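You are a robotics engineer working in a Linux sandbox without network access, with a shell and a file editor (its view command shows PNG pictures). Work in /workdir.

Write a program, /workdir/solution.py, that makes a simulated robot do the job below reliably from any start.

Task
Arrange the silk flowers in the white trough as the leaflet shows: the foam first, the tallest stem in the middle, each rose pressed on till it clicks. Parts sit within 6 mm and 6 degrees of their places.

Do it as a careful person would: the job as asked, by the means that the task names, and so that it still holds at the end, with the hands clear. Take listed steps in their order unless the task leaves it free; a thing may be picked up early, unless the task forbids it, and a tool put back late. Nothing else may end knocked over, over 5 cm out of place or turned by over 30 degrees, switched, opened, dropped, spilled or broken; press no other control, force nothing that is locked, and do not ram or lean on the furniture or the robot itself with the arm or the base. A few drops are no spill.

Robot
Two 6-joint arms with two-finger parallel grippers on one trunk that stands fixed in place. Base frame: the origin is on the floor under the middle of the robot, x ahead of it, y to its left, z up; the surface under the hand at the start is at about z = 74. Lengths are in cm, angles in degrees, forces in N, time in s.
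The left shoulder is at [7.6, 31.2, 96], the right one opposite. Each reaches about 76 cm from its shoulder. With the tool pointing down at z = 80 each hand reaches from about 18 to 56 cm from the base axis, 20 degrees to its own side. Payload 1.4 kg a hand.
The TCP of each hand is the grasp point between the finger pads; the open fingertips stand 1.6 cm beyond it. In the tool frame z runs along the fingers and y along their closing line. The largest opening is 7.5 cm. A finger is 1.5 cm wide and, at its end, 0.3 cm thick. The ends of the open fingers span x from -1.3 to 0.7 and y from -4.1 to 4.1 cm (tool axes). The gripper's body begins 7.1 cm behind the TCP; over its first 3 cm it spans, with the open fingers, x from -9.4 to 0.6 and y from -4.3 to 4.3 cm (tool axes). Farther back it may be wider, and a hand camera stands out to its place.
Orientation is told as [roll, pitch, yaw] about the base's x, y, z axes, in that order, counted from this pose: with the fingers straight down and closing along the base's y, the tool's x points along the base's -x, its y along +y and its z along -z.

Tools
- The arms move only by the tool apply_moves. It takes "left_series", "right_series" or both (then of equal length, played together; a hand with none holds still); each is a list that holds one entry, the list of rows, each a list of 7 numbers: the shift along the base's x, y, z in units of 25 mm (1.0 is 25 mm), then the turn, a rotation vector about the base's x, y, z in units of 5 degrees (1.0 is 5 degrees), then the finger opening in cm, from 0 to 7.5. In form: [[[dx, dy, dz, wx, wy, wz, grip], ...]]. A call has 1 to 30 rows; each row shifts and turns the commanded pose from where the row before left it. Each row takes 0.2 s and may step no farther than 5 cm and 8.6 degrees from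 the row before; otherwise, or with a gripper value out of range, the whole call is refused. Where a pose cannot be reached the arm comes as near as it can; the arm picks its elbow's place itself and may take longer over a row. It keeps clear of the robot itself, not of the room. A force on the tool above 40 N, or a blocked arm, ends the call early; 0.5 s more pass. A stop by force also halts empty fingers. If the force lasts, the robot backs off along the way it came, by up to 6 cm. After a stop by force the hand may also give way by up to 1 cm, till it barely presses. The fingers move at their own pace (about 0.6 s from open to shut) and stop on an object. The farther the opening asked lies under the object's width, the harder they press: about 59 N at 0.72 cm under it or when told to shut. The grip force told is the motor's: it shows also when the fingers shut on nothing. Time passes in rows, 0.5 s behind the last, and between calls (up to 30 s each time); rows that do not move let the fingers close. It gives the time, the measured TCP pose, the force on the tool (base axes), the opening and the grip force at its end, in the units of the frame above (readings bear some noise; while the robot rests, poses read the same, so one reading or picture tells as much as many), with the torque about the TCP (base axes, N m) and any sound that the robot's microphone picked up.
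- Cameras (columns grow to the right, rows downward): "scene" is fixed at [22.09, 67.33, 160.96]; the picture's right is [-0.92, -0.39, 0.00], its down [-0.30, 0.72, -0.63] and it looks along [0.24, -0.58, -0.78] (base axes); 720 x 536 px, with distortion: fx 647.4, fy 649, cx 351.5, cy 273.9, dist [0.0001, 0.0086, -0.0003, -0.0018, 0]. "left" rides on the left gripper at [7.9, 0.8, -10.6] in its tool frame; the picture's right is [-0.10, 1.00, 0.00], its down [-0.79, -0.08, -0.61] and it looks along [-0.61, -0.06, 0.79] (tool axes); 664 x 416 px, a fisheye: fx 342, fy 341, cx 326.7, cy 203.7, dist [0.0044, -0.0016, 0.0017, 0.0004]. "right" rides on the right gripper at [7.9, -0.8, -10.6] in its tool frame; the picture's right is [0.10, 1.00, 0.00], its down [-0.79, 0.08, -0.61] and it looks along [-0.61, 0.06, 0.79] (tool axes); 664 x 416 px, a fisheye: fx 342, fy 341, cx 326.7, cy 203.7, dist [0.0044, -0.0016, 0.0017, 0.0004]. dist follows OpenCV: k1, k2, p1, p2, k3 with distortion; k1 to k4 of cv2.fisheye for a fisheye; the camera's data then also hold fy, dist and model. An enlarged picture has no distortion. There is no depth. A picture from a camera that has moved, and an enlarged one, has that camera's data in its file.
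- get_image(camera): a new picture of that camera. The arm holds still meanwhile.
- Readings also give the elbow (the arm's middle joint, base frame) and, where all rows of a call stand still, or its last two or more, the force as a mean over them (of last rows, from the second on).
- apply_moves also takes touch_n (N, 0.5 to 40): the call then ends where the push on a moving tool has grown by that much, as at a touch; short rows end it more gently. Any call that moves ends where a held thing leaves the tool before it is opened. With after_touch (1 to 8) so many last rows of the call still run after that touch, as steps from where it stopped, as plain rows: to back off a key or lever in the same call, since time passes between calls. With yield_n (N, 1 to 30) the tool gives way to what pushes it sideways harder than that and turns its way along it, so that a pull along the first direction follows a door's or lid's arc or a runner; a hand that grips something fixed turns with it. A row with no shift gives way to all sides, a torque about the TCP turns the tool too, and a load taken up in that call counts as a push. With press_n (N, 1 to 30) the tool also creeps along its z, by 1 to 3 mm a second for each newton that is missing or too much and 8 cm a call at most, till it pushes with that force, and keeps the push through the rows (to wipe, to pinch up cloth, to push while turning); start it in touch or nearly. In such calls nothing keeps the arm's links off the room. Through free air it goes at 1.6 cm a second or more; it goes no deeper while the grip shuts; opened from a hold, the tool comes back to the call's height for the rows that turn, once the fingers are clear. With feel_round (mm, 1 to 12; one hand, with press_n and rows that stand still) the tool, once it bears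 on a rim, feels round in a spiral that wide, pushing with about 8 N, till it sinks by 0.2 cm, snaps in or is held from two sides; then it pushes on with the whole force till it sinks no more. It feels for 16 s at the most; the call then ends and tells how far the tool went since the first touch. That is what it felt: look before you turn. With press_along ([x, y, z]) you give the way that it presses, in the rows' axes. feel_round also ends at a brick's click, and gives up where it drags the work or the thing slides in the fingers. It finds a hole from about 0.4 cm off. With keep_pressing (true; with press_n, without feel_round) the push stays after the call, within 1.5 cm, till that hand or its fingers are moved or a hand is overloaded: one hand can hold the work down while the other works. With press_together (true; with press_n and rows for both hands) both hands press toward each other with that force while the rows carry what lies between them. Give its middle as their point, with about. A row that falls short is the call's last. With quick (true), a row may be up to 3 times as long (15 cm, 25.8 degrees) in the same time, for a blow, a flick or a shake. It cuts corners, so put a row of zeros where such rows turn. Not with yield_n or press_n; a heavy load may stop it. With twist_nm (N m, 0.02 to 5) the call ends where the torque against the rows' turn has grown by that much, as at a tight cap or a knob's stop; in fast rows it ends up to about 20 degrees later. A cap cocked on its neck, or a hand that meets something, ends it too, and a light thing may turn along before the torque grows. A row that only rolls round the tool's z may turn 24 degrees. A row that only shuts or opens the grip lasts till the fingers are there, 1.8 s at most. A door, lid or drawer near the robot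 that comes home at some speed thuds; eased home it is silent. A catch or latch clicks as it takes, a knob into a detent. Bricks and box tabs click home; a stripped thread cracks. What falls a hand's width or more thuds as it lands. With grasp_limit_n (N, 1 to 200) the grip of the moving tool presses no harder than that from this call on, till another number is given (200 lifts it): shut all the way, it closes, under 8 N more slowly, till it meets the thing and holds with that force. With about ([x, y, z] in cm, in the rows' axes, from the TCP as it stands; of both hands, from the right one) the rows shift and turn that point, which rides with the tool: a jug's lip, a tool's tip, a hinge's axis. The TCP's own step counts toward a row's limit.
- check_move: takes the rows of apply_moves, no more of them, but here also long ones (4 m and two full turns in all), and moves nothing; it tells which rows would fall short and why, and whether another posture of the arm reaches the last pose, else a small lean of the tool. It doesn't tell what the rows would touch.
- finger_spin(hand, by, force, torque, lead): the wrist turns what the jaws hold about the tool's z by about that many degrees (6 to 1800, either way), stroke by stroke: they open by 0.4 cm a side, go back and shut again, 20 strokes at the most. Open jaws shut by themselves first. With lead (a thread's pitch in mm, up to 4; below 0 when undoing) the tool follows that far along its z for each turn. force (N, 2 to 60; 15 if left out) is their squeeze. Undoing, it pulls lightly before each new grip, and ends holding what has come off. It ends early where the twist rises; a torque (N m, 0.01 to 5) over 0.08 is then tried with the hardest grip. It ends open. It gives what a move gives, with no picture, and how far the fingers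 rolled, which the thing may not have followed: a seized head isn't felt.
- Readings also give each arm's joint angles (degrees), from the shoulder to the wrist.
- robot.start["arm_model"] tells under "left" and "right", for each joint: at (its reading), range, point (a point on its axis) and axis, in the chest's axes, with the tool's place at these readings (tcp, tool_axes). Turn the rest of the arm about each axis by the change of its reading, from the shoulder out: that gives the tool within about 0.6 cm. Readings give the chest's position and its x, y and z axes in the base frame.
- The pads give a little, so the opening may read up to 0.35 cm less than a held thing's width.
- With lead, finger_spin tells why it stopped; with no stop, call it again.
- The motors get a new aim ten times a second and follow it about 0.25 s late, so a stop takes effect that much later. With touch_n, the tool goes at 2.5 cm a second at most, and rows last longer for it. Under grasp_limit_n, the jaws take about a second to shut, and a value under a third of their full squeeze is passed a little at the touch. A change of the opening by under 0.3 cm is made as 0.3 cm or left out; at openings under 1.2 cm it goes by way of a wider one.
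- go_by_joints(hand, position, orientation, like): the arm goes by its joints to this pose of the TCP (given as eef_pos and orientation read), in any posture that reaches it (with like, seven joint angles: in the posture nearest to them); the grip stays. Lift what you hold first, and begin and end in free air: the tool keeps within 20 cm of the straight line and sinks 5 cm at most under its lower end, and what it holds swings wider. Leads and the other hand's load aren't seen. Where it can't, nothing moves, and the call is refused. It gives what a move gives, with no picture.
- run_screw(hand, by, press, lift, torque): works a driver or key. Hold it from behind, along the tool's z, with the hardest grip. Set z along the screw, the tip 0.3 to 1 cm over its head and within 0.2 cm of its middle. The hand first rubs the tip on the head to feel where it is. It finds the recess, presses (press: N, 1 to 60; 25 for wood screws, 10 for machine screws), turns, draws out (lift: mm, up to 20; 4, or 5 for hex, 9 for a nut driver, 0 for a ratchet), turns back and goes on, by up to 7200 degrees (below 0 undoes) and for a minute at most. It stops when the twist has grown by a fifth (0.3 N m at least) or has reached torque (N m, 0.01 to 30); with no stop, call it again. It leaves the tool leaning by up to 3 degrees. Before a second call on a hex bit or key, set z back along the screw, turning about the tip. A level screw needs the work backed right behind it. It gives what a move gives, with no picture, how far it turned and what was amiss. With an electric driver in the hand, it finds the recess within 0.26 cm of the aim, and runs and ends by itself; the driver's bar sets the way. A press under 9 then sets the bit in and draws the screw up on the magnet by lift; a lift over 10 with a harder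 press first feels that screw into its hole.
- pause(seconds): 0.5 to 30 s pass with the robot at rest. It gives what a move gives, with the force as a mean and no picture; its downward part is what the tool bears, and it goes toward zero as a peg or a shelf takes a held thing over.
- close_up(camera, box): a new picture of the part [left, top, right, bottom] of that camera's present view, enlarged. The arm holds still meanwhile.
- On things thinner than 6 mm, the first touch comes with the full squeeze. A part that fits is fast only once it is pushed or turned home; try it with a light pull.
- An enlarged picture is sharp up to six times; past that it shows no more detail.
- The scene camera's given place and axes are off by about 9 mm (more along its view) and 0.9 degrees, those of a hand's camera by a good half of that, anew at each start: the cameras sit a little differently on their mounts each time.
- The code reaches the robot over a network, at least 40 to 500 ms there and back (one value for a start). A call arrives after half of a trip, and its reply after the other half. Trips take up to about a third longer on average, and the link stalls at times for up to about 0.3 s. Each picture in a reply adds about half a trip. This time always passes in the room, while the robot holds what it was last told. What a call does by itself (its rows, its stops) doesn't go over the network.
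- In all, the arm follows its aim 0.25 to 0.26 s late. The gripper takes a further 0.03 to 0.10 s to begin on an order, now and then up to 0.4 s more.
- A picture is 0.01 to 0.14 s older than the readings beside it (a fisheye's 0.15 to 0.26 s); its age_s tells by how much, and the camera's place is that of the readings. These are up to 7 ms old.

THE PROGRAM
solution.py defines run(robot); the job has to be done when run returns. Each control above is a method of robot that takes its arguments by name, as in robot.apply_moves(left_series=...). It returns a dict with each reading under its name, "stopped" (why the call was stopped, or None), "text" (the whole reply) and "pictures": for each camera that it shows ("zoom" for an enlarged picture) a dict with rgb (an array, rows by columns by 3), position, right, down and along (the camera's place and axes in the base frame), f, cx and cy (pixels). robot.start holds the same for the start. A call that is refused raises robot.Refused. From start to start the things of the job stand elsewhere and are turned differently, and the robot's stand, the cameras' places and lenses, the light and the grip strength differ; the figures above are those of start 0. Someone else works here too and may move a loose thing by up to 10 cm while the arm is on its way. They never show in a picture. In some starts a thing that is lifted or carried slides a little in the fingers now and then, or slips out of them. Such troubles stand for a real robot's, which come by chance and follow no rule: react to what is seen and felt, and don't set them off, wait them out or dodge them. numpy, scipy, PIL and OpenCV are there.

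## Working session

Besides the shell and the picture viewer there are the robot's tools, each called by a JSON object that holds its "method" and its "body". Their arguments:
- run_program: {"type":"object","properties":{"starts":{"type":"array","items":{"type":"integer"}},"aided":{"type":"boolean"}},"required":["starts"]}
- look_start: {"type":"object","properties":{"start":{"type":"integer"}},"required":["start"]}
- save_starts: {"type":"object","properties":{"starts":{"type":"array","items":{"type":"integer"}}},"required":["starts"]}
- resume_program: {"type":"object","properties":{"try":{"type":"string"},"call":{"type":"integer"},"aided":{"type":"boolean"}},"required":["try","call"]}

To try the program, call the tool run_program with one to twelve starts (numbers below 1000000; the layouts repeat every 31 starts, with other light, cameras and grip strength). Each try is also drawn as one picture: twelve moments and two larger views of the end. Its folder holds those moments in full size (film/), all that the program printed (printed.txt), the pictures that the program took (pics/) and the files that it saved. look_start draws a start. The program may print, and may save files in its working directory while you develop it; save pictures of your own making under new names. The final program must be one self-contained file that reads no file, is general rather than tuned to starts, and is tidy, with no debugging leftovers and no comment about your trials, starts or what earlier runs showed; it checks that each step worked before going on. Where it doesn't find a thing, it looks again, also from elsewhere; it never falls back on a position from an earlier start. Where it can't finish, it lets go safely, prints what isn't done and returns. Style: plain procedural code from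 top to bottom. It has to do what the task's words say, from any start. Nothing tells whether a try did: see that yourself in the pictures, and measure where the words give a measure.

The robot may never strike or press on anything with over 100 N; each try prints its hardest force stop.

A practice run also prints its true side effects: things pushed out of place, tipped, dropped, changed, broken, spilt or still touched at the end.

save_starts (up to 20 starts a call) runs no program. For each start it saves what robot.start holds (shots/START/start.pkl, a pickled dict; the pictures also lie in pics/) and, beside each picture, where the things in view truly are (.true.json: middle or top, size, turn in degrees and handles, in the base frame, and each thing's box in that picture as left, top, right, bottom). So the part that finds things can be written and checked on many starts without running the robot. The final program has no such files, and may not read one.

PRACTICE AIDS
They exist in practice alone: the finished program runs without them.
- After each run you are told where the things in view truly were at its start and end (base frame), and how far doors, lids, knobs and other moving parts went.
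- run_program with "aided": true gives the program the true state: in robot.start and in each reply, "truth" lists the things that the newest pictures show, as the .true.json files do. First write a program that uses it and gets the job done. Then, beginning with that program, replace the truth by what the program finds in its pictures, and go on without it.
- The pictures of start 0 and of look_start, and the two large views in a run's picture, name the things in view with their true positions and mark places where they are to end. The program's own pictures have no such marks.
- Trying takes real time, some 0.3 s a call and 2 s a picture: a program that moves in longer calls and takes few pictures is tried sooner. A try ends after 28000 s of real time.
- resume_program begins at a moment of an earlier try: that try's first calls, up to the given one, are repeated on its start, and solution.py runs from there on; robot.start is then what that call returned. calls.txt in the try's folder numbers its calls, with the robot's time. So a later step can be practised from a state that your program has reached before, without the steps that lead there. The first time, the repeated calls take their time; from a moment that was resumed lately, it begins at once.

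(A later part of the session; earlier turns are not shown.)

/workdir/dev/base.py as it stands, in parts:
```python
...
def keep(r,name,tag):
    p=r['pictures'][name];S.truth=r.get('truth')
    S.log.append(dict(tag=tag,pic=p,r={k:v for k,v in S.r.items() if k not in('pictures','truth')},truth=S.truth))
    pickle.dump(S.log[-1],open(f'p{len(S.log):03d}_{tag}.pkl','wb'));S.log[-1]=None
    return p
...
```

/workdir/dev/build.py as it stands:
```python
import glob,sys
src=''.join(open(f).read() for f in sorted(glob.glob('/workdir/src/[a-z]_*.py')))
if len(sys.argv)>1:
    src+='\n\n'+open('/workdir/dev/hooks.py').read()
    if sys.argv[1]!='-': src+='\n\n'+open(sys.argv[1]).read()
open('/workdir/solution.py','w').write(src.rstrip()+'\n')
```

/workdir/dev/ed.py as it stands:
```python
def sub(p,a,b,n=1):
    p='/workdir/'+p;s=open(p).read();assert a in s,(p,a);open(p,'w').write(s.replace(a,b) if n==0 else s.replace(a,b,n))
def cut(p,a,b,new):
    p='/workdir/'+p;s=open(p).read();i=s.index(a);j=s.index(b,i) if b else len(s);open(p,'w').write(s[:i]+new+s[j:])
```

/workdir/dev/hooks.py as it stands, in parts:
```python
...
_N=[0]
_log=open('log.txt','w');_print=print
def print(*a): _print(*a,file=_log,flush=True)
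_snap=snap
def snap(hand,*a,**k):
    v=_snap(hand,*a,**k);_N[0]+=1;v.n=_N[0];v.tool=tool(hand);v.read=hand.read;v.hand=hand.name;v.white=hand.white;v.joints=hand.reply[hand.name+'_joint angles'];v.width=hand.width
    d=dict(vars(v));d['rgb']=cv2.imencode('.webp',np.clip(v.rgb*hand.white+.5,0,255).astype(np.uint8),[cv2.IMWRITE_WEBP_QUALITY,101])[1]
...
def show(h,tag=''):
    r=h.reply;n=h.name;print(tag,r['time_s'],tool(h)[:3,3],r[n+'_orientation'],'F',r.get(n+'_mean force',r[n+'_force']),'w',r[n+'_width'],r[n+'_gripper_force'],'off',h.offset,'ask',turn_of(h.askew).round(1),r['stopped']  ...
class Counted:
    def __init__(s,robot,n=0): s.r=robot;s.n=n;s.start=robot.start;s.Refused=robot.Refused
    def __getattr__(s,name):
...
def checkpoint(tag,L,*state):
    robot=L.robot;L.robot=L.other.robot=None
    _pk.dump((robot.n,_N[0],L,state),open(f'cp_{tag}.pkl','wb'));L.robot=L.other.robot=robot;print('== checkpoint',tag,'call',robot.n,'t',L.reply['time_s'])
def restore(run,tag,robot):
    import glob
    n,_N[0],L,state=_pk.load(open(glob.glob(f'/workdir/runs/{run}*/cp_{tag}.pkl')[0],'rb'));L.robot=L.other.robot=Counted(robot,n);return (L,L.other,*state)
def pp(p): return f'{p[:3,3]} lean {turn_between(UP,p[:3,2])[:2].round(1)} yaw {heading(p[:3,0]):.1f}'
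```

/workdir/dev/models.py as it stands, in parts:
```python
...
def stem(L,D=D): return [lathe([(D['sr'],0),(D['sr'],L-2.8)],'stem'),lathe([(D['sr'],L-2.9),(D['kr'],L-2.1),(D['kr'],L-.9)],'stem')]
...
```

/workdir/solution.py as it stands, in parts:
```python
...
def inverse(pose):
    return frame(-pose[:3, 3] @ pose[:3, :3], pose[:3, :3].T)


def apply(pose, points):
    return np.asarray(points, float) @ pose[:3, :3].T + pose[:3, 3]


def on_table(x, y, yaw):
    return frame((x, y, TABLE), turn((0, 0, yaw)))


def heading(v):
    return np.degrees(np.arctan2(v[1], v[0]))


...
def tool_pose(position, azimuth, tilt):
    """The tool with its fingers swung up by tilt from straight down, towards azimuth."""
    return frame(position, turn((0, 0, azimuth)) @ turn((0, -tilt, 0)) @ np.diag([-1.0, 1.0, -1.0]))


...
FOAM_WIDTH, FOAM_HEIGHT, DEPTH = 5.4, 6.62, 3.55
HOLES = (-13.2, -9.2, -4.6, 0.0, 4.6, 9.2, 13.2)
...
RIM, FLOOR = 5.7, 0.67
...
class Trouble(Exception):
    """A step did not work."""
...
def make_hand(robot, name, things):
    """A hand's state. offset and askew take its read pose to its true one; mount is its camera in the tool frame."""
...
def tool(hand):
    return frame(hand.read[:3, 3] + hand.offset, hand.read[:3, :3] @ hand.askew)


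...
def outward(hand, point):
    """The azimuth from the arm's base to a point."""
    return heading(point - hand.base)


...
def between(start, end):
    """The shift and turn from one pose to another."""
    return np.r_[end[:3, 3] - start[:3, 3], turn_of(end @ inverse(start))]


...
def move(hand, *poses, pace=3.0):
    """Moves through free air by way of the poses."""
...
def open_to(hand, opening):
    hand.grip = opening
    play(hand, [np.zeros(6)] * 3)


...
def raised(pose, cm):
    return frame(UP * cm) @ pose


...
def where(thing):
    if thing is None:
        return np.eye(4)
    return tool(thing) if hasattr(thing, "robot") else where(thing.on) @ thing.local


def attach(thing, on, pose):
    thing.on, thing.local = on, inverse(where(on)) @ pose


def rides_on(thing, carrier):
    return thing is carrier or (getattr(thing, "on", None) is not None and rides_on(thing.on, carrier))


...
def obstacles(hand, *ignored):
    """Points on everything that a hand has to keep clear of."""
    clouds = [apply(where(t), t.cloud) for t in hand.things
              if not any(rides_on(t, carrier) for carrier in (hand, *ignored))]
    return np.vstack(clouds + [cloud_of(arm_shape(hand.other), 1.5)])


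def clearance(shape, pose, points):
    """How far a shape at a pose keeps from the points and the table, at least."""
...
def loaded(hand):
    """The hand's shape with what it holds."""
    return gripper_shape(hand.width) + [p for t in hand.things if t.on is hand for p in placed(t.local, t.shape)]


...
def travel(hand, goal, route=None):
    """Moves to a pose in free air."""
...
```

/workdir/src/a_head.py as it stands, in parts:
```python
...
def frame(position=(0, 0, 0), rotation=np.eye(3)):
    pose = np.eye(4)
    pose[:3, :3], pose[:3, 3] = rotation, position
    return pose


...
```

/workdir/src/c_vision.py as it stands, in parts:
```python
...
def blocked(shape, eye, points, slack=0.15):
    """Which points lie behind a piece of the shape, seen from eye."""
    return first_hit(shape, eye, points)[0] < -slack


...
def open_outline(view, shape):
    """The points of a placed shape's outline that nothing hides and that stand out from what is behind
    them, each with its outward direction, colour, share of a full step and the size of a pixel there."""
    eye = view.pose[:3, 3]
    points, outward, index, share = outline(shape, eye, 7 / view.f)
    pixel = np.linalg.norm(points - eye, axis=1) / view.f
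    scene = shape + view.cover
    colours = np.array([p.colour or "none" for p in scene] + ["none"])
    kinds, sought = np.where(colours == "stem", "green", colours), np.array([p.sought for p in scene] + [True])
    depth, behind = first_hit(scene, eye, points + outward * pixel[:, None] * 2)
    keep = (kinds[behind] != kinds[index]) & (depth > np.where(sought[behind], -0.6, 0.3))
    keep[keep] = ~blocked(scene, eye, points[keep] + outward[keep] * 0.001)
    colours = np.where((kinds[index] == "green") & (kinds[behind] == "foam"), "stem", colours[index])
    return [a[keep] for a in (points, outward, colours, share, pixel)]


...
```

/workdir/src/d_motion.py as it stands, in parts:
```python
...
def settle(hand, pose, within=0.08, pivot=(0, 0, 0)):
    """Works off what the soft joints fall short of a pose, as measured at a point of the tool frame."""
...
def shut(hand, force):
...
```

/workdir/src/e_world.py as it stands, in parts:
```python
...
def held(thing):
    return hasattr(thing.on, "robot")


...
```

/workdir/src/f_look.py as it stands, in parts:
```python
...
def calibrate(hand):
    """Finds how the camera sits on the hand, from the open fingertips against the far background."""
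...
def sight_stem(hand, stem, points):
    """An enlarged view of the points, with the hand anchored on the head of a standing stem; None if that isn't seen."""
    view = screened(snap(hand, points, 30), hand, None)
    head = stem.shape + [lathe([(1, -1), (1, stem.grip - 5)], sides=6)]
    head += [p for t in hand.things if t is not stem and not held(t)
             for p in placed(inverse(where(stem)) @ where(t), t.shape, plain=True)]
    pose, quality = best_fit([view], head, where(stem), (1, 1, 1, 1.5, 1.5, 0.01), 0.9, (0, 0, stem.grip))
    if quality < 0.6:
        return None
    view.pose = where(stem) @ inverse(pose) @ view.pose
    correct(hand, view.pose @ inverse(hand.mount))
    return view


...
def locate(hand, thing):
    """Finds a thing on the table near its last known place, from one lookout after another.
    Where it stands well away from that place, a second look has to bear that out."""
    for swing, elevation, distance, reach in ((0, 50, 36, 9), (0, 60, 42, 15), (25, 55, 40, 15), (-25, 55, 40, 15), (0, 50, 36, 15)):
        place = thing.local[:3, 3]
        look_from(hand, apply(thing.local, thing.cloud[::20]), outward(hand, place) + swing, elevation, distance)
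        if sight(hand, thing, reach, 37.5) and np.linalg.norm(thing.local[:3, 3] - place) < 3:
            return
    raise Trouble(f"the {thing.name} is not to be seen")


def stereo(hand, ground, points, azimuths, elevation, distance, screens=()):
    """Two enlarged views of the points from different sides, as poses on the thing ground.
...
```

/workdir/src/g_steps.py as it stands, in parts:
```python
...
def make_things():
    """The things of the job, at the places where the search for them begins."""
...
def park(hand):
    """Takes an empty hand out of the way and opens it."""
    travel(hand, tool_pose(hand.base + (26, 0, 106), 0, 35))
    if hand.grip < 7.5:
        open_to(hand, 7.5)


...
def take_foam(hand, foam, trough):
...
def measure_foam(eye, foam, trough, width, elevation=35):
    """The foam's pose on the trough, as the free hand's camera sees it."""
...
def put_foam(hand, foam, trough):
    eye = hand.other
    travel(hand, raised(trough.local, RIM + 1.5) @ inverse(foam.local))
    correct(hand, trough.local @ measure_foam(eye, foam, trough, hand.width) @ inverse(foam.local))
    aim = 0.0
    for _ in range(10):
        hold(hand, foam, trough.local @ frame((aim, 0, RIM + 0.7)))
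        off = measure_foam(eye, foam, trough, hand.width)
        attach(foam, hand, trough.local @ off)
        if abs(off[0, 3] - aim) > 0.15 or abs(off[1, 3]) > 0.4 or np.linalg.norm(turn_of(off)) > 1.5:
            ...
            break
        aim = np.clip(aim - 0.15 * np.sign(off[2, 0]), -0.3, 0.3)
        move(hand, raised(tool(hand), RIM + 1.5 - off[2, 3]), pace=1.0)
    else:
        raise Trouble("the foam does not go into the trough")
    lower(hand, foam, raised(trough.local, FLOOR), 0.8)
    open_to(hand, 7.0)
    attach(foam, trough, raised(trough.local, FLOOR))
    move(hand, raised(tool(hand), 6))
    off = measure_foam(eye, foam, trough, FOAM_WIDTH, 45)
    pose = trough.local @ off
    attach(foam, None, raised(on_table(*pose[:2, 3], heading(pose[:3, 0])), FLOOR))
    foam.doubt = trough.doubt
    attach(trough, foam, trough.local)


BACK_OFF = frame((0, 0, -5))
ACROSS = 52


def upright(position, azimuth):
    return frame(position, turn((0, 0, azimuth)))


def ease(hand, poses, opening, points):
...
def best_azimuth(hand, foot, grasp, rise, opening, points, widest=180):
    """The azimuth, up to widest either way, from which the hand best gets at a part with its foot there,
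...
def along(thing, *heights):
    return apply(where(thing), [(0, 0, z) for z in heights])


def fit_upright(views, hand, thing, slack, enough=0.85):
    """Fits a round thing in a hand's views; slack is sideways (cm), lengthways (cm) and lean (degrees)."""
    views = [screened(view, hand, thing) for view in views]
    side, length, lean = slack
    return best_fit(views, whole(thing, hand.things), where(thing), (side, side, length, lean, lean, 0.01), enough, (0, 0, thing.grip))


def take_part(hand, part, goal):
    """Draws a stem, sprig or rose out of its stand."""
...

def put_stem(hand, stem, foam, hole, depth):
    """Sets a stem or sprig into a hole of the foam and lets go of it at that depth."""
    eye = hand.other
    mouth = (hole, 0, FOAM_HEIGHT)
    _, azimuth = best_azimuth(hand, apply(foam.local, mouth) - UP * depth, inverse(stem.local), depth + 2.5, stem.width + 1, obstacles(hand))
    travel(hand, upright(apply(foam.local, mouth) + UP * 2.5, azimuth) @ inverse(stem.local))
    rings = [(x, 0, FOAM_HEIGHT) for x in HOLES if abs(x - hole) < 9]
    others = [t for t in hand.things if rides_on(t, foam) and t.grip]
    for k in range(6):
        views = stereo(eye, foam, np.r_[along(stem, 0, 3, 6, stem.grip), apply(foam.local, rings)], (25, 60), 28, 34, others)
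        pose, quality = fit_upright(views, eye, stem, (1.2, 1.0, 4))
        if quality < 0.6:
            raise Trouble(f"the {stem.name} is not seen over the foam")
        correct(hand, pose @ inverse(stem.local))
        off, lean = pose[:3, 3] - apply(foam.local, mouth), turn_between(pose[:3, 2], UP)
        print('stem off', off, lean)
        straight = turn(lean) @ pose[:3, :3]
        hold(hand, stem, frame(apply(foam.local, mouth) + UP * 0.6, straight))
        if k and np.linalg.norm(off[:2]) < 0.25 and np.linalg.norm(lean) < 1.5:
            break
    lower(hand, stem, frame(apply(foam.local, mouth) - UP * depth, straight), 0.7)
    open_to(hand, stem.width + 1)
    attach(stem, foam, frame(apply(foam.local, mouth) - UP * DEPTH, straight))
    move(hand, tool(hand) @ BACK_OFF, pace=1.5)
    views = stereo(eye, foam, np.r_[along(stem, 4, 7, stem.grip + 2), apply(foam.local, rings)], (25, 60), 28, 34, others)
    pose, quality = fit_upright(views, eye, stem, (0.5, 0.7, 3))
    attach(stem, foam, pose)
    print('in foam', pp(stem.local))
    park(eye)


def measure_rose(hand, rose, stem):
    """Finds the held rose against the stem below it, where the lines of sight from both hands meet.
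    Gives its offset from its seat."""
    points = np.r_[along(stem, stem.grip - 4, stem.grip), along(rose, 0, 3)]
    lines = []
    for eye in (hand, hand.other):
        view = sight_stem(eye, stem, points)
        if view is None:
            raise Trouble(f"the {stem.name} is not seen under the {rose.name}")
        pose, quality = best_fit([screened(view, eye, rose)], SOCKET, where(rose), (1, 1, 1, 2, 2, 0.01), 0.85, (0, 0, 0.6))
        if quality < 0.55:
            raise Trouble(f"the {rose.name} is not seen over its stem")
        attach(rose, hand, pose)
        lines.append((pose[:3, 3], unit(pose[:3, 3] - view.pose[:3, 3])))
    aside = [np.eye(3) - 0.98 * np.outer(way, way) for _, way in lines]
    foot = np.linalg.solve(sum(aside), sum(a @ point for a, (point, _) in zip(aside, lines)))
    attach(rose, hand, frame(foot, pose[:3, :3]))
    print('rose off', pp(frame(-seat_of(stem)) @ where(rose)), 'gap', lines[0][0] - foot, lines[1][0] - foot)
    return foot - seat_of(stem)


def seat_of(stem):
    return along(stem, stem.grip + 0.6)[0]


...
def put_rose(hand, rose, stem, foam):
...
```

View /workdir/tmp/a.png

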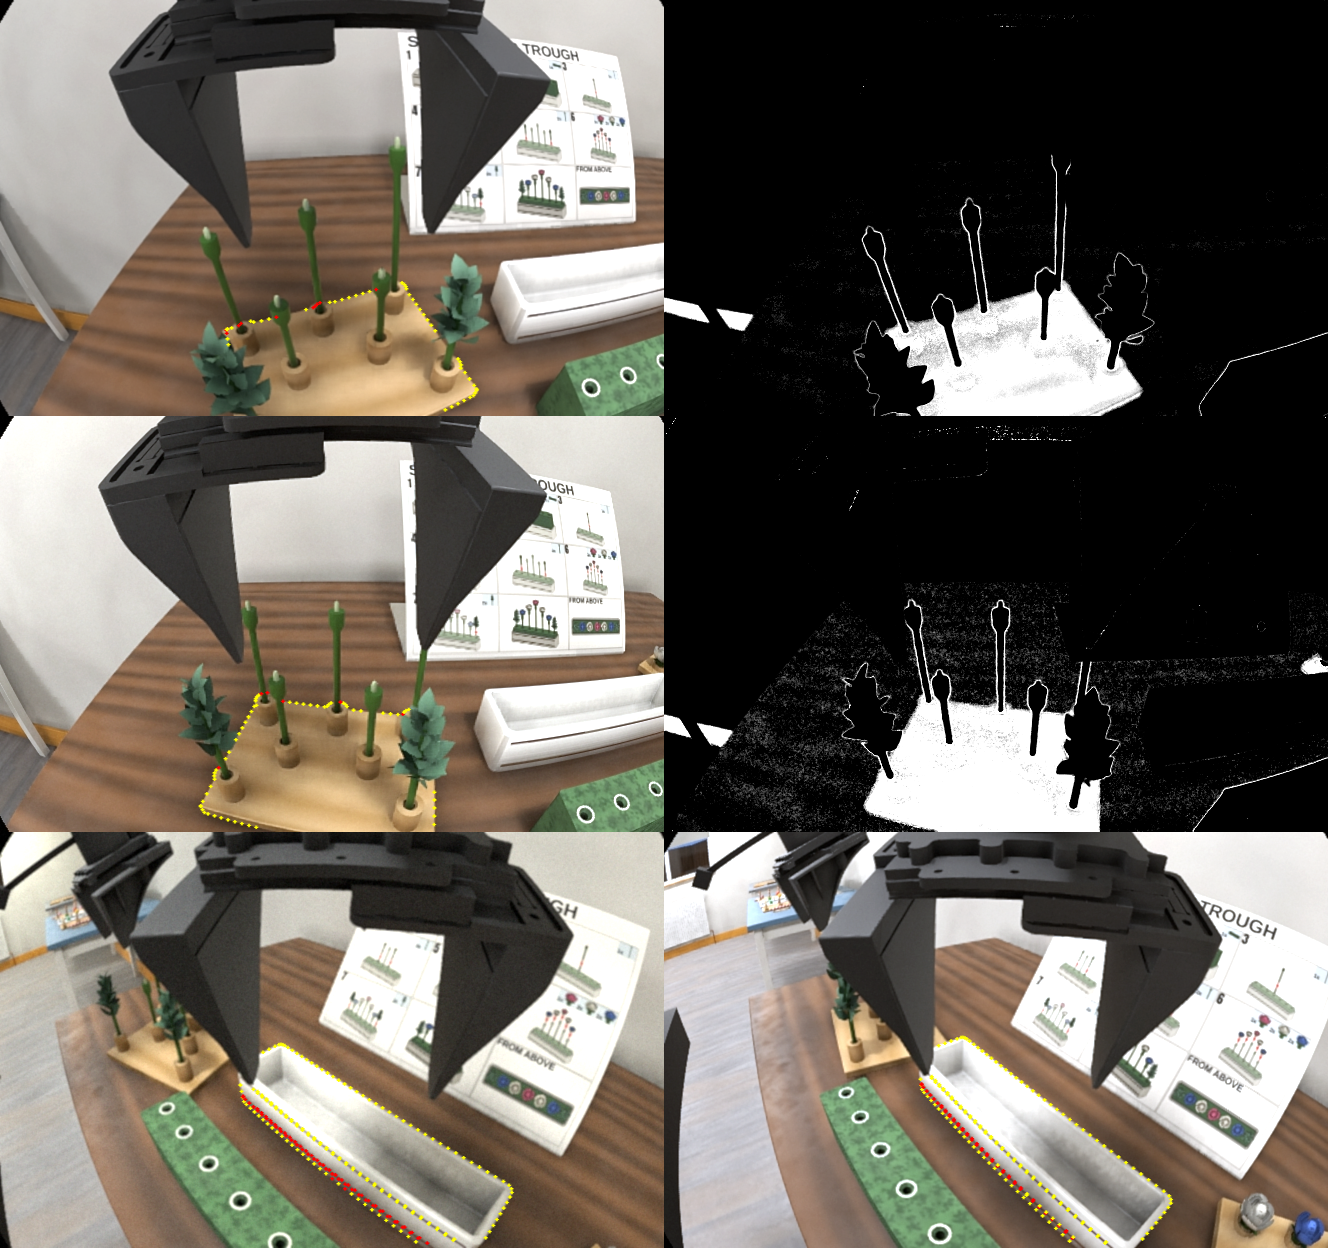

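```bash
cd /workdir; python3 - <<'E'
exec(open('/workdir/dev/ed.py').read())
p='src/c_vision.py'
sub(p,"    keep[keep] = ~blocked(scene, eye, points[keep] + outward[keep] * 0.001)\n",
"""    keep &= (kinds[index] != "stripe") | (view.model != "fisheye")
    keep[keep] = ~blocked(scene, eye, points[keep] + outward[keep] * 0.001)
""")
p='src/f_look.py'
sub(p,"((0, 50, 36, 9), (0, 60, 42, 15)","((0, 50, 37, 9), (0, 60, 42, 15)")
p='src/g_steps.py'
cut(p,'''    move(hand, raised(tool(hand), 6))
    off = measure_foam''','BACK_OFF =','''    move(hand, raised(tool(hand), 6))


def check_foam(eye, foam, trough):
    """Sees that the foam lies flat on the trough's floor. From then on the two are found as one."""
    off = measure_foam(eye, foam, trough, FOAM_WIDTH, 45)
    attach(foam, trough, trough.local @ off)
    if off[2, 3] + 14.6 * abs(off[2, 0]) > FLOOR + 0.5:
        raise Trouble("the foam is not down in the trough")
    pose = where(foam)
    attach(foam, None, raised(on_table(*pose[:2, 3], heading(pose[:3, 0])), FLOOR))
    foam.doubt = trough.doubt
    attach(trough, foam, trough.local)


''')
cut(p,'''    views = stereo(eye, foam, np.r_[along(stem, 4, 7''','def measure_rose','''

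def check_stem(eye, stem, foam):
    """Sees that a stem or sprig stands all the way down in its hole, and notes how it leans."""
    pose, quality = measure_stem(eye, stem, foam, (4, 7, stem.grip + 2), (0.5, 0.7, 3))
    print('in foam', pp(inverse(foam.local) @ pose))
    if quality < 0.5:
        raise Trouble(f"the {stem.name} is not seen in the foam")
    attach(stem, foam, pose)


''')
cut(p,'def put_stem','    eye = hand.other','''def measure_stem(eye, stem, foam, heights, slack):
    """A stem's pose at the foam and the quality of that, as the free hand's camera sees it at those heights."""
    hole = apply(inverse(foam.local), where(stem)[:3, 3])[0]
    rings = apply(foam.local, [(x, 0, FOAM_HEIGHT) for x in HOLES if abs(x - hole) < 8])
    others = [t for t in eye.things if rides_on(t, foam) and t.grip and t is not stem]
    views = stereo(eye, foam, np.r_[along(stem, *heights), rings], (25, 60), 28, 34, others)
    return fit_upright(views, eye, stem, slack)


def put_stem(hand, stem, foam, hole, depth):
    """Sets a stem or sprig into a hole of the foam and lets go of it at that depth."""
''')
cut(p,'''    rings = [(x, 0, FOAM_HEIGHT) for x in HOLES if abs(x - hole) < 9]''','''        if quality < 0.6:
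            raise Trouble(f"the {stem.name} is not seen over''','''    for k in range(6):
        pose, quality = measure_stem(eye, stem, foam, (0, 3, 6, stem.grip), (1.2, 1.0, 4))
''')
sub(p,'''        if quality < 0.6:
            raise Trouble(f"the {stem.name} is not seen over''','''        if quality < 0.5:
            raise Trouble(f"the {stem.name} is not seen over''')
open('/workdir/src/h_run.py','w').write('''# ---------------------------------------------------------------- the job

def load_of(hand):
    return next((t for t in hand.things if t.on is hand), None)


def withdraw(hand):
    """Takes a hand away from the work: up with what it holds, or else open, back and out of the way."""
    points = obstacles(hand)
    if load_of(hand):
        rise = next((z for z in range(9) if clearance(loaded(hand), raised(tool(hand), z), points) > 1.5), 8)
        move(hand, raised(tool(hand), rise + 0.5), pace=1.0)
        return
    if clearance(loaded(hand), tool(hand), points) < 1.5:
        open_to(hand, min(7.5, max(hand.grip, hand.width + 1.5)))
        move(hand, tool(hand) @ BACK_OFF, pace=1.5)
    park(hand)


def attempt(hands, step, *arguments):
    """Does a step, beginning anew after any trouble. Tells whether it got done."""
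    for k in range(4):
        try:
            for hand in hands if k else ():
                withdraw(hand)
            step(*arguments)
            return True
        except (Trouble, hands[0].robot.Refused) as trouble:
            print(f"Trouble: {trouble}.")
    return False


def survey(left, right, stem_stand, rose_stand):
    for hand, stand in ((left, stem_stand), (right, rose_stand)):
        calibrate(hand)
        locate(hand, stand)


def set_foam(hand, foam, trough):
    if foam.on is None:
        locate(hand.other, trough)
        park(hand.other)
        take_foam(hand, foam, trough)
    if held(foam):
        put_foam(hand, foam, trough)
    check_foam(hand.other, foam, trough)


def set_stem(hand, stem, foam, hole):
    depth = DEPTH - 0.15 if "stem" in stem.name else 1.6
    park(hand.other)
    if stem.on is not foam and not held(stem):
        take_part(hand, stem, apply(foam.local, (hole, 0, FOAM_HEIGHT - depth)))
    if held(stem):
        put_stem(hand, stem, foam, hole, depth)
    check_stem(hand.other, stem, foam)


def set_rose(hand, rose, stem, foam):
    park(hand.other)
    if rose.on is not stem and not held(rose):
        take_part(hand, rose, seat_of(stem))
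    if held(rose):
        put_rose(hand, rose, stem, foam)


def plan(left, right, trough, foam, stem_stand, rose_stand, stems, roses):
    """The steps in the leaflet's order: what each is about, its function and its arguments."""
    holes = (0, 4.6, -4.6, 9.2, -9.2, 13.2, -13.2)
    planting = [(stem.name, set_stem, left, stem, foam, hole) for stem, hole in zip(stems, holes)]
    pressing = [(roses[r].name, set_rose, right, roses[r], stems[s], foam) for r, s in ((1, 3), (3, 4), (2, 1), (4, 2), (0, 0))]
    return [("first look", survey, left, right, stem_stand, rose_stand), ("foam", set_foam, left, foam, trough),
            *planting[:5], *pressing, *planting[5:]]


def run(robot):
    trough, foam, stem_stand, rose_stand, stems, roses = made = make_things()
    things = [trough, foam, stem_stand, rose_stand, *stems, *roses]
    left, right = hands = make_hand(robot, "left", things), make_hand(robot, "right", things)
    left.other, right.other = right, left
    steps = plan(left, right, *made)
    while steps and attempt(hands, *steps[0][1:]):
        steps.pop(0)
    for hand in hands:
        attempt([hand], park, hand)
    if steps:
        print("Not done: " + ", ".join(step[0] for step in steps) + ".")
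    else:
        print("The flowers are arranged.")
''')
p='src/g_steps.py'
sub(p,'''    travel(hand, tool_pose(hand.base + (26, 0, 106), 0, 35))
''','''    rest = tool_pose(hand.base + (26, 0, 106), 0, 35)
    if np.linalg.norm(between(tool(hand), rest)[:3]) > 3:
        travel(hand, rest)
''')
p='dev/hooks.py'
sub(p,"def print(*a): _print(*a,file=_log,flush=True)","def print(*a):\n    _print(*a,file=_log,flush=True)\n    if str(a[0]).startswith(('Trouble','Not done','The flowers')): _print(*a,'[call %d view %d]'%(_R[0].n,_N[0]));_print('      at call',_R[0].n,file=_log)\n_R=[None]")
sub(p,"s.Refused=robot.Refused","s.Refused=robot.Refused;_R[0]=s")
open('/workdir/dev/x2.py','w').write('''_run=run;_attempt=attempt;_plan=plan;_K=[0];_S=[None]
def plan(L,R,*made): _S[0]=made;return _plan(L,R,*made)
def attempt(hands,step,*a):
    if len(hands)>1: checkpoint(str(_K[0]),hands[0],_S[0]);print('== step',step.__name__,[getattr(x,'name',x) for x in a]);_K[0]+=1
    return _attempt(hands,step,*a)
def run(robot): _run(Counted(robot))
def resume(robot,run,k,stop=99):
    L,R,made=restore(run,str(k),robot);_K[0]=k
    for step in plan(L,R,*made)[k:stop]:
        if not attempt((L,R),*step[1:]): break
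''')
E
python3 dev/build.py dev/x2.py; python3 -c "import ast;ast.parse(open('solution.py').read())"
```

```text
(no output)
```

{"method": "run_program", "body": {"starts": [3,7,8,9]}}

```text
start 3: the program ran to its end; ended at 1008 s after 777 calls; force stops 0; side effects: none; picture: runs/032_start3/film.png
truly, at the start (base frame, cm): white trough middle [49.7, 4.1, 76.9], turned -90.0 degrees; foam block middle [36.7, 4.1, 77.3], turned -90.0 degrees; short stem middle [43.3, 39.5, 80.7], turned -70.0 degrees; medium stem middle [46.4, 44.6, 82.5], turned -70.0 degrees; tall stem middle [52.1, 30.7, 84.3], turned -70.0 degrees; medium stem middle [49.5, 37.8, 82.5], turned -70.0 degrees; short stem middle [45.9, 32.4, 80.7], turned -70.0 degrees; leaf sprig middle [37.3, 41.4, 81.8], turned -70.0 degrees; leaf sprig middle [42.5, 27.4, 81.8], turned -70.0 degrees; blue silk rose middle [40.9, -30.3, 77.4], turned -116.0 degrees; white silk rose middle [46.1, -36.7, 77.4], turned -116.0 degrees; pink silk rose middle [43.9, -24.0, 77.4], turned -116.0 degrees; white silk rose middle [52.2, -24.1, 77.4], turned -116.0 degrees; blue silk rose middle [49.1, -30.4, 77.4], turned -116.0 degrees; flower head stand middle [45.5, -28.7, 75.1], turned -116.0 degrees; stem stand middle [45.0, 36.1, 76.1], turned -70.0 degrees
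truly, at the end (base frame, cm): white trough middle [49.7, 4.1, 76.9], turned -90.0 degrees; foam block middle [49.6, 4.0, 78.0], turned -90.0 degrees; short stem middle [49.5, 13.1, 83.1], turned 149.0 degrees; medium stem middle [49.6, 8.6, 84.9], turned -117.0 degrees; tall stem middle [49.6, 4.0, 86.7], turned -103.0 degrees; medium stem middle [49.6, -0.6, 84.9], turned -62.0 degrees; short stem middle [49.8, -5.2, 83.1], turned -35.0 degrees; leaf sprig middle [49.6, 17.3, 84.2], turned -38.0 degrees; leaf sprig middle [49.5, -9.4, 84.2], turned -133.0 degrees; blue silk rose middle [50.0, -5.2, 89.6], turned -48.0 degrees; white silk rose middle [49.6, 8.6, 93.2], turned -58.0 degrees; pink silk rose middle [49.6, 4.0, 96.8], turned -81.0 degrees; white silk rose middle [49.6, -0.6, 93.2], turned -75.0 degrees; blue silk rose middle [49.3, 13.0, 89.6], turned -35.0 degrees; flower head stand middle [45.3, -28.6, 75.1], turned -116.0 degrees; stem stand middle [45.0, 36.1, 76.1], turned -70.0 degrees
The flowers are arranged. [call 777 view 128]

start 7: the program ran to its end; ended at 1141 s after 841 calls; force stops 0; side effects: none; picture: runs/032_start7/film.png
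truly, at the start (base frame, cm): white trough middle [49.7, 4.1, 76.9], turned -90.0 degrees; foam block middle [36.6, 3.1, 77.3], turned -90.0 degrees; short stem middle [48.1, 39.1, 80.7], turned -100.0 degrees; medium stem middle [53.5, 42.0, 82.5], turned -100.0 degrees; tall stem middle [51.4, 27.1, 84.3], turned -100.0 degrees; medium stem middle [52.6, 34.5, 82.5], turned -100.0 degrees; short stem middle [46.9, 31.7, 80.7], turned -100.0 degrees; leaf sprig middle [44.0, 43.8, 81.8], turned -100.0 degrees; leaf sprig middle [41.5, 29.0, 81.8], turned -100.0 degrees; blue silk rose middle [56.1, -32.0, 77.4], turned -70.0 degrees; white silk rose middle [64.3, -32.7, 77.4], turned -70.0 degrees; pink silk rose middle [53.7, -25.4, 77.4], turned -70.0 degrees; white silk rose middle [59.6, -19.5, 77.4], turned -70.0 degrees; blue silk rose middle [61.9, -26.1, 77.4], turned -70.0 degrees; stem stand middle [48.0, 35.3, 76.1], turned -100.0 degrees; flower head stand middle [58.2, -27.5, 75.1], turned -70.0 degrees
truly, at the end (base frame, cm): white trough middle [49.7, 4.1, 76.9], turned -90.0 degrees; foam block middle [49.6, 4.0, 78.0], turned -90.0 degrees; short stem middle [49.8, 13.1, 83.1], turned 127.0 degrees; medium stem middle [49.5, 8.6, 84.9], turned -142.0 degrees; tall stem middle [49.4, 4.0, 86.7], turned -127.0 degrees; medium stem middle [49.5, -0.8, 84.9], turned -88.0 degrees; short stem middle [49.5, -5.1, 83.1], turned -56.0 degrees; leaf sprig middle [49.6, 17.4, 84.2], turned -64.0 degrees; leaf sprig middle [49.5, -9.3, 84.2], turned -163.0 degrees; blue silk rose middle [49.3, -4.9, 89.6], turned -53.0 degrees; white silk rose middle [49.2, 8.6, 93.2], turned -30.0 degrees; pink silk rose middle [49.1, 3.9, 96.8], turned -25.0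 degrees; white silk rose middle [49.2, -1.0, 93.2], turned -41.0 degrees; blue silk rose middle [50.0, 12.9, 89.6], turned -63.0 degrees; stem stand middle [47.9, 35.3, 76.1], turned -100.0 degrees; flower head stand middle [57.8, -27.7, 75.1], turned -69.0 degrees
Trouble: the short stem is not seen over the foam. [call 346 view 58]
Trouble: the short stem is not seen over the foam. [call 357 view 60]
The flowers are arranged. [call 841 view 133]

start 8: the program ran to its end; ended at 1144 s after 784 calls; force stops 0; side effects: none; picture: runs/032_start8/film.png
truly, at the start (base frame, cm): white trough middle [49.7, 4.1, 76.9], turned -90.0 degrees; foam block middle [36.9, 1.7, 77.3], turned -94.0 degrees; short stem middle [49.5, 39.8, 80.7], turned -64.0 degrees; medium stem middle [52.1, 45.3, 82.5], turned -64.0 degrees; tall stem middle [59.2, 32.0, 84.3], turned -64.0 degrees; medium stem middle [55.8, 38.8, 82.5], turned -64.0 degrees; short stem middle [52.8, 33.1, 80.7], turned -64.0 degrees; leaf sprig middle [43.4, 41.2, 81.8], turned -64.0 degrees; leaf sprig middle [50.0, 27.7, 81.8], turned -64.0 degrees; blue silk rose middle [48.7, -30.8, 77.4], turned -121.0 degrees; white silk rose middle [53.3, -37.7, 77.4], turned -121.0 degrees; pink silk rose middle [52.3, -24.8, 77.4], turned -121.0 degrees; white silk rose middle [60.5, -25.7, 77.4], turned -121.0 degrees; blue silk rose middle [56.9, -31.7, 77.4], turned -121.0 degrees; stem stand middle [51.6, 36.7, 76.1], turned -64.0 degrees; flower head stand middle [53.5, -29.6, 75.1], turned -121.0 degrees
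truly, at the end (base frame, cm): white trough middle [49.7, 4.1, 76.9], turned -90.0 degrees; foam block middle [49.7, 4.1, 78.0], turned -90.0 degrees; short stem middle [49.8, 13.2, 83.1], turned -79.0 degrees; medium stem middle [49.8, 8.6, 84.9], turned -86.0 degrees; tall stem middle [49.9, 3.9, 86.7], turned -83.0 degrees; medium stem middle [49.5, -0.7, 84.9], turned -61.0 degrees; short stem middle [49.6, -5.2, 83.1], turned -45.0 degrees; leaf sprig middle [49.8, 17.2, 84.2], turned -25.0 degrees; leaf sprig middle [49.6, -9.3, 84.2], turned -127.0 degrees; blue silk rose middle [49.4, -5.5, 89.6], turned -87.0 degrees; white silk rose middle [50.1, 8.4, 93.2], turned -63.0 degrees; pink silk rose middle [50.3, 3.6, 96.8], turned -84.0 degrees; white silk rose middle [49.3, -1.0, 93.2], turned -109.0 degrees; blue silk rose middle [50.0, 12.9, 89.6], turned -42.0 degrees; stem stand middle [51.5, 36.7, 76.1], turned -64.0 degrees; flower head stand middle [53.2, -29.6, 75.1], turned -121.0 degrees
Trouble: the short stem is not where it was. [call 318 view 51]
Trouble: the short stem is not where it was. [call 329 view 54]
The flowers are arranged. [call 784 view 127]

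start 9: the program ran to its end; ended at 1261 s after 799 calls; force stops 0; side effects: none; picture: runs/032_start9/film.png
truly, at the start (base frame, cm): white trough middle [49.7, 4.1, 76.9], turned -90.0 degrees; foam block middle [36.8, 2.0, 77.3], turned -93.0 degrees; short stem middle [51.1, 39.8, 80.7], turned -92.0 degrees; medium stem middle [56.0, 43.3, 82.5], turned -92.0 degrees; tall stem middle [56.0, 28.3, 84.3], turned -92.0 degrees; medium stem middle [56.2, 35.8, 82.5], turned -92.0 degrees; short stem middle [50.8, 32.3, 80.7], turned -92.0 degrees; leaf sprig middle [46.4, 43.8, 81.8], turned -92.0 degrees; leaf sprig middle [45.8, 28.8, 81.8], turned -92.0 degrees; blue silk rose middle [50.0, -35.3, 77.4], turned -64.0 degrees; white silk rose middle [58.3, -35.1, 77.4], turned -64.0 degrees; pink silk rose middle [46.9, -29.0, 77.4], turned -64.0 degrees; white silk rose middle [52.2, -22.6, 77.4], turned -64.0 degrees; blue silk rose middle [55.2, -28.9, 77.4], turned -64.0 degrees; flower head stand middle [51.6, -30.6, 75.1], turned -64.0 degrees; stem stand middle [51.5, 36.0, 76.1], turned -92.0 degrees
truly, at the end (base frame, cm): white trough middle [49.7, 4.4, 76.9], turned -90.0 degrees; foam block middle [49.6, 4.4, 78.0], turned -90.0 degrees; short stem middle [49.6, 13.6, 83.1], turned -153.0 degrees; medium stem middle [49.4, 9.1, 84.9], turned -135.0 degrees; tall stem middle [49.9, 4.1, 86.7], turned -117.0 degrees; medium stem middle [49.5, -0.4, 84.9], turned -78.0 degrees; short stem middle [49.5, -4.8, 83.1], turned -45.0 degrees; leaf sprig middle [49.8, 17.7, 84.2], turned -55.0 degrees; leaf sprig middle [49.6, -8.8, 84.1], turned -146.0 degrees; blue silk rose middle [49.4, -4.7, 89.6], turned -51.0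 degrees; white silk rose middle [49.1, 9.4, 93.2], turned -81.0 degrees; pink silk rose middle [50.2, 3.9, 96.8], turned -22.0 degrees; white silk rose middle [49.3, -0.7, 93.2], turned -28.0 degrees; blue silk rose middle [49.6, 13.6, 89.6], turned -84.0 degrees; flower head stand middle [51.3, -30.6, 75.1], turned -64.0 degrees; stem stand middle [51.5, 36.0, 76.1], turned -92.0 degrees
The flowers are arranged. [call 799 view 120]
```

```bash
cd /workdir; cp -r src tmp/src_v2; ls runs/032_start8/film; python3 -c "
import cv2;print(cv2.imread('runs/032_start8/film.png').shape)"
```

```text
00_0s.png
01_40s.png
02_77s.png
03_137s.png
04_196s.png
05_270s.png
06_376s.png
07_519s.png
08_677s.png
09_838s.png
10_979s.png
11_1144s.png
(1000, 1280, 3)
```

View /workdir/runs/032_start8/film.png

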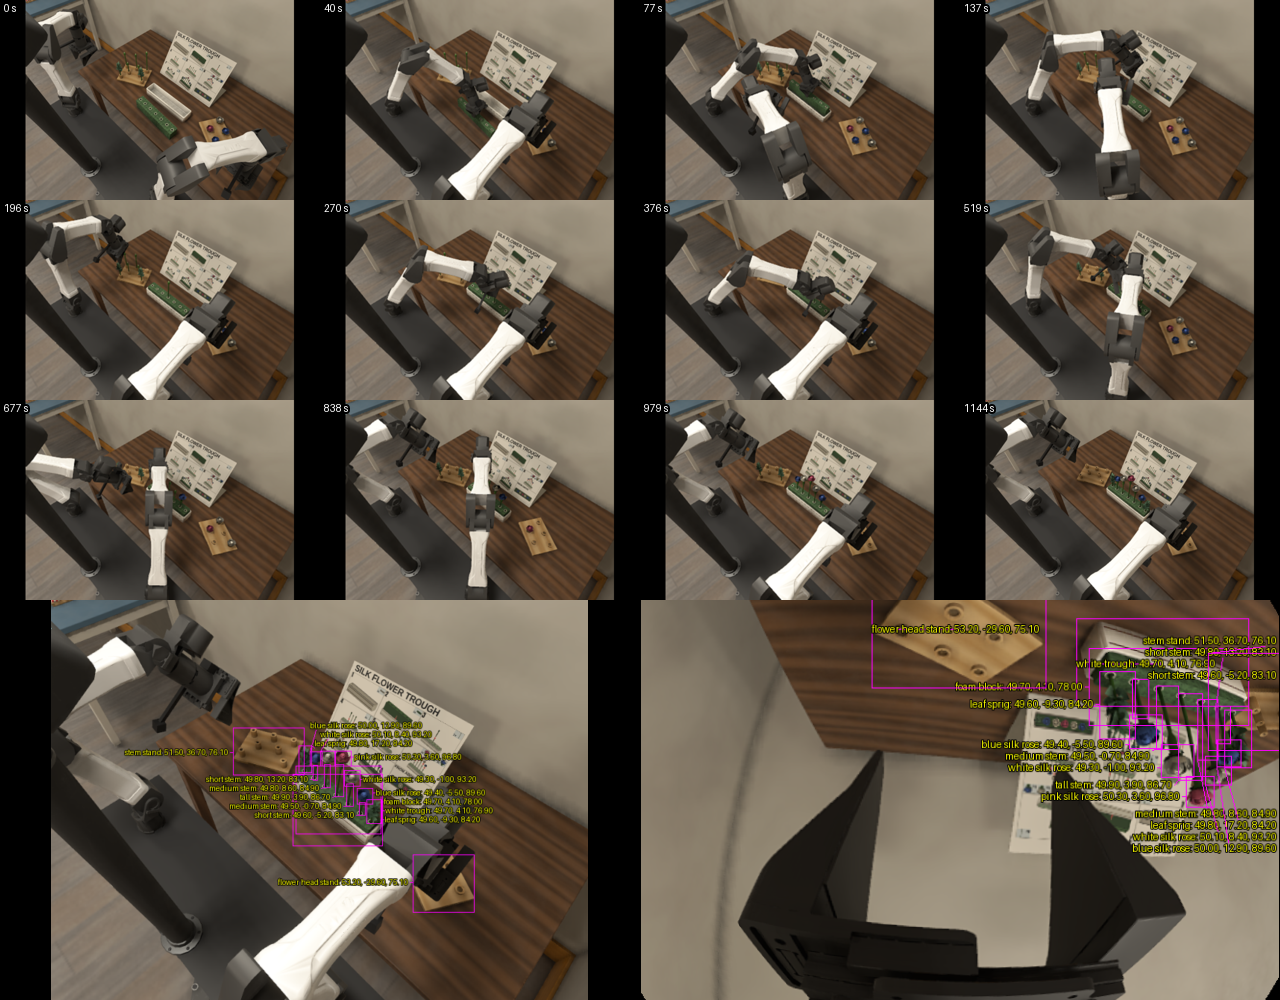

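```bash
cd /workdir; grep checkpoint runs/032_start8/log.txt | tail -4; cat > dev/x5.py <<'E'
exec(open('/workdir/dev/x2.py').read())
def truth(robot_reply,name):
    return [t['centre'] for t in robot_reply.get('truth',[]) if name in t['name']]
def lean_of(eye,stem,foam):
    pose,q=measure_stem(eye,stem,foam,(4,7,stem.grip+2),(0.7,0.3,3))
    attach(stem,foam,pose)
    hole=min(HOLES,key=lambda x:abs(x-stem.local[0,3]))
    top=along(stem,stem.grip+2.6)[0]
    off=(top-apply(foam.local,(hole,0,0)))*(1,1,0)
    T=eye.robot.get_image(camera='scene')
    tr=T.get('truth');tr=tr['things'] if isinstance(tr,dict) else tr
    fo=[t for t in tr if 'foam' in t['name']]
    ro=min([t for t in tr if 'rose' in t['name']],key=lambda t:np.linalg.norm(t['centre']-top))
    print('LEAN',stem.name,hole,off[:2],'q %.2f'%q,pp(stem.local),'true',np.array(ro['centre'])-(49.7,4.1-hole,0),fo and fo[0]['centre'])
    return off
def straighten(hand,rose,stem,foam,force,lift):
    eye=hand.other
    points=obstacles(hand,stem)
    options=[]
    for tilt in (45,50,55,60,65):
        grasp=tool_pose((0,0,rose.grip),0,tilt)
        m,az=best_azimuth(hand,where(rose)[:3,3],grasp,0,rose.width+1.2,points,ACROSS)
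        options.append((m,az,tilt))
    m,az,tilt=max(options);print('PLAN',np.round(options,2).tolist())
    grasp=tool_pose((0,0,rose.grip),0,tilt)
    park(eye)
    goal=upright(where(rose)[:3,3],az)@grasp
    open_to(hand,rose.width+1.2)
    travel(hand,goal@BACK_OFF)
    if not sight_stem(hand,stem,along(stem,stem.grip-4,stem.grip+3)): print('not seen')
    move(hand,goal@frame((0,0,-3)),goal,pace=1.0);settle(hand,goal,0.1)
    shut(hand,force);show(hand,'shut')
    attach(stem,hand,where(stem))
    for k in range(5):
        attach(stem,foam,where(stem))
        off=lean_of(eye,stem,foam)
        if np.linalg.norm(off)<0.1: break
        settle(hand,frame(-off)@tool(hand),0.04)
    if lift: settle(hand,raised(tool(hand),lift),0.04)
    open_to(hand,rose.width+1.2)
    lean_of(eye,stem,foam)
    move(hand,tool(hand)@BACK_OFF,pace=1.5)
    park(hand)
def run(robot):
    L,R,made=restore('032_start8','12',robot)
    trough,foam,stem_stand,rose_stand,stems,roses=made
    park(R)
    for r,s in ((0,0),(2,1),(4,2)):
        lean_of(L,stems[s],foam)
        straighten(R,roses[r],stems[s],foam,6,0)
        lean_of(L,stems[s],foam)
E
python3 - <<'E'
exec(open('/workdir/dev/ed.py').read())
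sub('src/g_steps.py',"views = stereo(eye, foam, np.r_[along(stem, *heights), rings], (25, 60), 28, 34, others)","views = stereo(eye, foam, np.r_[along(stem, *heights), rings], (-25 * eye.side, -60 * eye.side), 28, 34, others)")
sub('src/g_steps.py',"if rides_on(t, foam) and t.grip and t is not stem]\n    views","if rides_on(t, foam) and t.grip and not rides_on(t, stem)]\n    views")
sub('dev/build.py',"    if sys.argv[1]!='-': src+='\\n\\n'+open(sys.argv[1]).read()","    if sys.argv[1]!='-': src+='\\n\\n'+open(sys.argv[1]).read().replace(\"exec(open('/workdir/dev/x2.py').read())\",open('/workdir/dev/x2.py').read())")
E
python3 dev/build.py dev/x5.py
```

```text
== checkpoint 10 call 556 t 810.9
== checkpoint 11 call 611 t 893.0
== checkpoint 12 call 666 t 973.3
== checkpoint 13 call 730 t 1061.4
```

{"method": "resume_program", "body": {"try": "032_start8", "call": 666, "aided": true}}

```text
start 8: the program ran to its end; ended at 1244 s after 210 calls; force stops 0; side effects: none; picture: runs/033_start8/film.png
truly, at the start (base frame, cm): white trough middle [49.7, 4.1, 76.9], turned -90.0 degrees; foam block middle [36.9, 1.7, 77.3], turned -94.0 degrees; short stem middle [49.5, 39.8, 80.7], turned -64.0 degrees; medium stem middle [52.1, 45.3, 82.5], turned -64.0 degrees; tall stem middle [59.2, 32.0, 84.3], turned -64.0 degrees; medium stem middle [55.8, 38.8, 82.5], turned -64.0 degrees; short stem middle [52.8, 33.1, 80.7], turned -64.0 degrees; leaf sprig middle [43.4, 41.2, 81.8], turned -64.0 degrees; leaf sprig middle [50.0, 27.7, 81.8], turned -64.0 degrees; blue silk rose middle [48.7, -30.8, 77.4], turned -121.0 degrees; white silk rose middle [53.3, -37.7, 77.4], turned -121.0 degrees; pink silk rose middle [52.3, -24.8, 77.4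], turned -121.0 degrees; white silk rose middle [60.5, -25.7, 77.4], turned -121.0 degrees; blue silk rose middle [56.9, -31.7, 77.4], turned -121.0 degrees; stem stand middle [51.6, 36.7, 76.1], turned -64.0 degrees; flower head stand middle [53.5, -29.6, 75.1], turned -121.0 degrees
truly, at the end (base frame, cm): white trough middle [49.7, 4.1, 76.9], turned -90.0 degrees; foam block middle [49.6, 4.2, 78.0], turned -90.0 degrees; short stem middle [49.8, 13.3, 83.1], turned -80.0 degrees; medium stem middle [49.5, 8.9, 84.9], turned -87.0 degrees; tall stem middle [49.8, 4.0, 86.7], turned -83.0 degrees; medium stem middle [49.6, -0.6, 84.9], turned -62.0 degrees; short stem middle [49.5, -5.1, 83.1], turned -45.0 degrees; leaf sprig middle [43.4, 41.2, 81.8], turned -64.0 degrees; leaf sprig middle [50.0, 27.7, 81.8], turned -64.0 degrees; blue silk rose middle [49.3, -5.3, 89.6], turned -87.0 degrees; white silk rose middle [49.4, 9.0, 93.2], turned -64.0 degrees; pink silk rose middle [50.0, 3.7, 96.8], turned -84.0 degrees; white silk rose middle [49.5, -0.9, 93.2], turned -111.0 degrees; blue silk rose middle [50.0, 13.1, 89.6], turned -42.0 degrees; stem stand middle [51.5, 36.7, 76.1], turned -64.0 degrees; flower head stand middle [53.2, -29.6, 75.1], turned -121.0 degrees
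```

```bash
cd /workdir; grep -E 'LEAN|PLAN|shut|not seen|!!' runs/033_start8/log.txt | cut -c1-200
```

```text
LEAN tall stem 0.0 [ 0.37 -0.32] q 1.00 [0.03 0.03 2.9 ] lean [-1.   0.9] yaw 59.7 true [ 0.6 -0.5 96.8] [49.7, 4.0, 78.0]
PLAN [[1.41, 51.24, 45.0], [1.32, 51.24, 50.0], [1.21, 51.24, 55.0], [1.08, 51.24, 60.0], [1.11, 51.24, 65.0]]
shut 1010.9 [50.34  3.59 97.31] [2.9, -45.7, 49.1] F [0.99, 0.48, 0.22] w 3.72 6.0 off [ 0.22  0.51 -0.48] ask [ 1.5  1.  -1.1]  
LEAN tall stem 0.0 [ 0.44 -0.41] q 1.00 [-0.03 -0.03  2.92] lean [-1.4  1.3] yaw 59.7 true [ 0.6 -0.6 96.8] [49.7, 4.0, 78.0]
LEAN tall stem 0.0 [ 0.26 -0.31] q 0.98 [-0.02 -0.01  2.95] lean [-0.8  1. ] yaw 59.7 true [ 0.4 -0.4 96.8] [49.6, 4.1, 78.0]
LEAN tall stem 0.0 [-0.03 -0.02] q 0.98 [-0.04 -0.03  2.94] lean [0.  0.2] yaw 59.7 true [ 0.   0.  96.8] [49.6, 4.1, 78.0]
LEAN tall stem 0.0 [-0.12 -0.06] q 0.99 [-0.04 -0.04  2.93] lean [0.2 0.3] yaw 59.7 true [-0.1  0.  96.8] [49.6, 4.1, 78.0]
LEAN tall stem 0.0 [-0.41  0.17] q 0.99 [-0.01  0.04  2.91] lean [ 1.3 -0.5] yaw 59.7 true [-0.4  0.2 96.8] [49.6, 4.1, 78.0]
LEAN medium stem 4.6 [-0.44 -0.44] q 0.95 [4.56 0.06 2.93] lean [1.9 1.8] yaw 104.7 true [-0.4 -0.4 93.2] [49.6, 4.1, 78.0]
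PLAN [[0.3, 47.64, 45.0], [0.65, 47.64, 50.0], [0.86, 47.64, 55.0], [0.98, 47.64, 60.0], [1.08, 47.64, 65.0]]
shut 1102.0 [49.51 -0.94 93.54] [4.5, -65.7, 44.5] F [0.08, -0.02, -0.08] w 3.77 6.1 off [ 0.65  0.54 -0.3 ] ask [ 1.6  1.  -1.2]  
LEAN medium stem 4.6 [-0.36 -0.47] q 0.99 [4.56 0.04 2.95] lean [1.5 1.9] yaw 104.7 true [-0.4 -0.5 93.2] [49.6, 4.1, 78.0]
LEAN medium stem 4.6 [-0.   -0.07] q 0.98 [ 4.57 -0.02  2.94] lean [-0.1  0.4] yaw 104.8 true [ 0.   0.  93.2] [49.6, 4.2, 78.0]
LEAN medium stem 4.6 [-0.02 -0.43] q 1.00 [ 4.56 -0.04  2.93] lean [-0.1  1.8] yaw 104.8 true [ 0.  -0.4 93.2] [49.6, 4.2, 78.0]
LEAN medium stem 4.6 [-0.22 -0.44] q 0.90 [ 4.56 -0.    2.93] lean [0.8 1.8] yaw 104.7 true [-0.2 -0.4 93.2] [49.6, 4.2, 78.0]
LEAN medium stem -4.6 [ 0.34 -0.25] q 1.00 [-4.57 -0.01  2.93] lean [-1.3  0.8] yaw 64.2 true [ 0.4 -0.2 93.2] [49.6, 4.2, 78.0]
PLAN [[-1.23, 40.87, 45.0], [-1.26, 40.87, 50.0], [-0.88, -15.13, 55.0], [-1.17, -15.13, 60.0], [-1.09, -15.13, 65.0]]
shut 1178.1 [50.38  8.36 93.61] [2.1, -56.0, -16.7] F [0.08, 0.05, 0.07] w 3.72 5.6 off [ 1.19 -0.11 -0.49] ask [ 1.   0.9 -0.9]  
LEAN medium stem -4.6 [ 0.26 -0.44] q 0.87 [-4.62 -0.    2.95] lean [-1.   1.7] yaw 64.2 true [ 0.3 -0.4 93.2] [49.6, 4.2, 78.0]
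LEAN medium stem -4.6 [ 0.19 -0.3 ] q 0.88 [-4.66 -0.03  2.99] lean [-0.8  1.4] yaw 64.2 true [ 0.2 -0.2 93.3] [49.6, 4.2, 78.0]
LEAN medium stem -4.6 [-0.01 -0.02] q 0.94 [-4.64  0.02  2.94] lean [0.1 0.2] yaw 64.2 true [ 0.   0.1 93.2] [49.6, 4.2, 78.0]
LEAN medium stem -4.6 [-0.25  0.05] q 0.87 [-4.6   0.03  2.95] lean [ 1.  -0.2] yaw 64.2 true [-0.2  0.1 93.2] [49.6, 4.2, 78.0]
LEAN medium stem -4.6 [-0.29  0.18] q 0.98 [-4.6   0.03  2.92] lean [ 1.2 -0.6] yaw 64.2 true [-0.3  0.3 93.2] [49.6, 4.2, 78.0]
```

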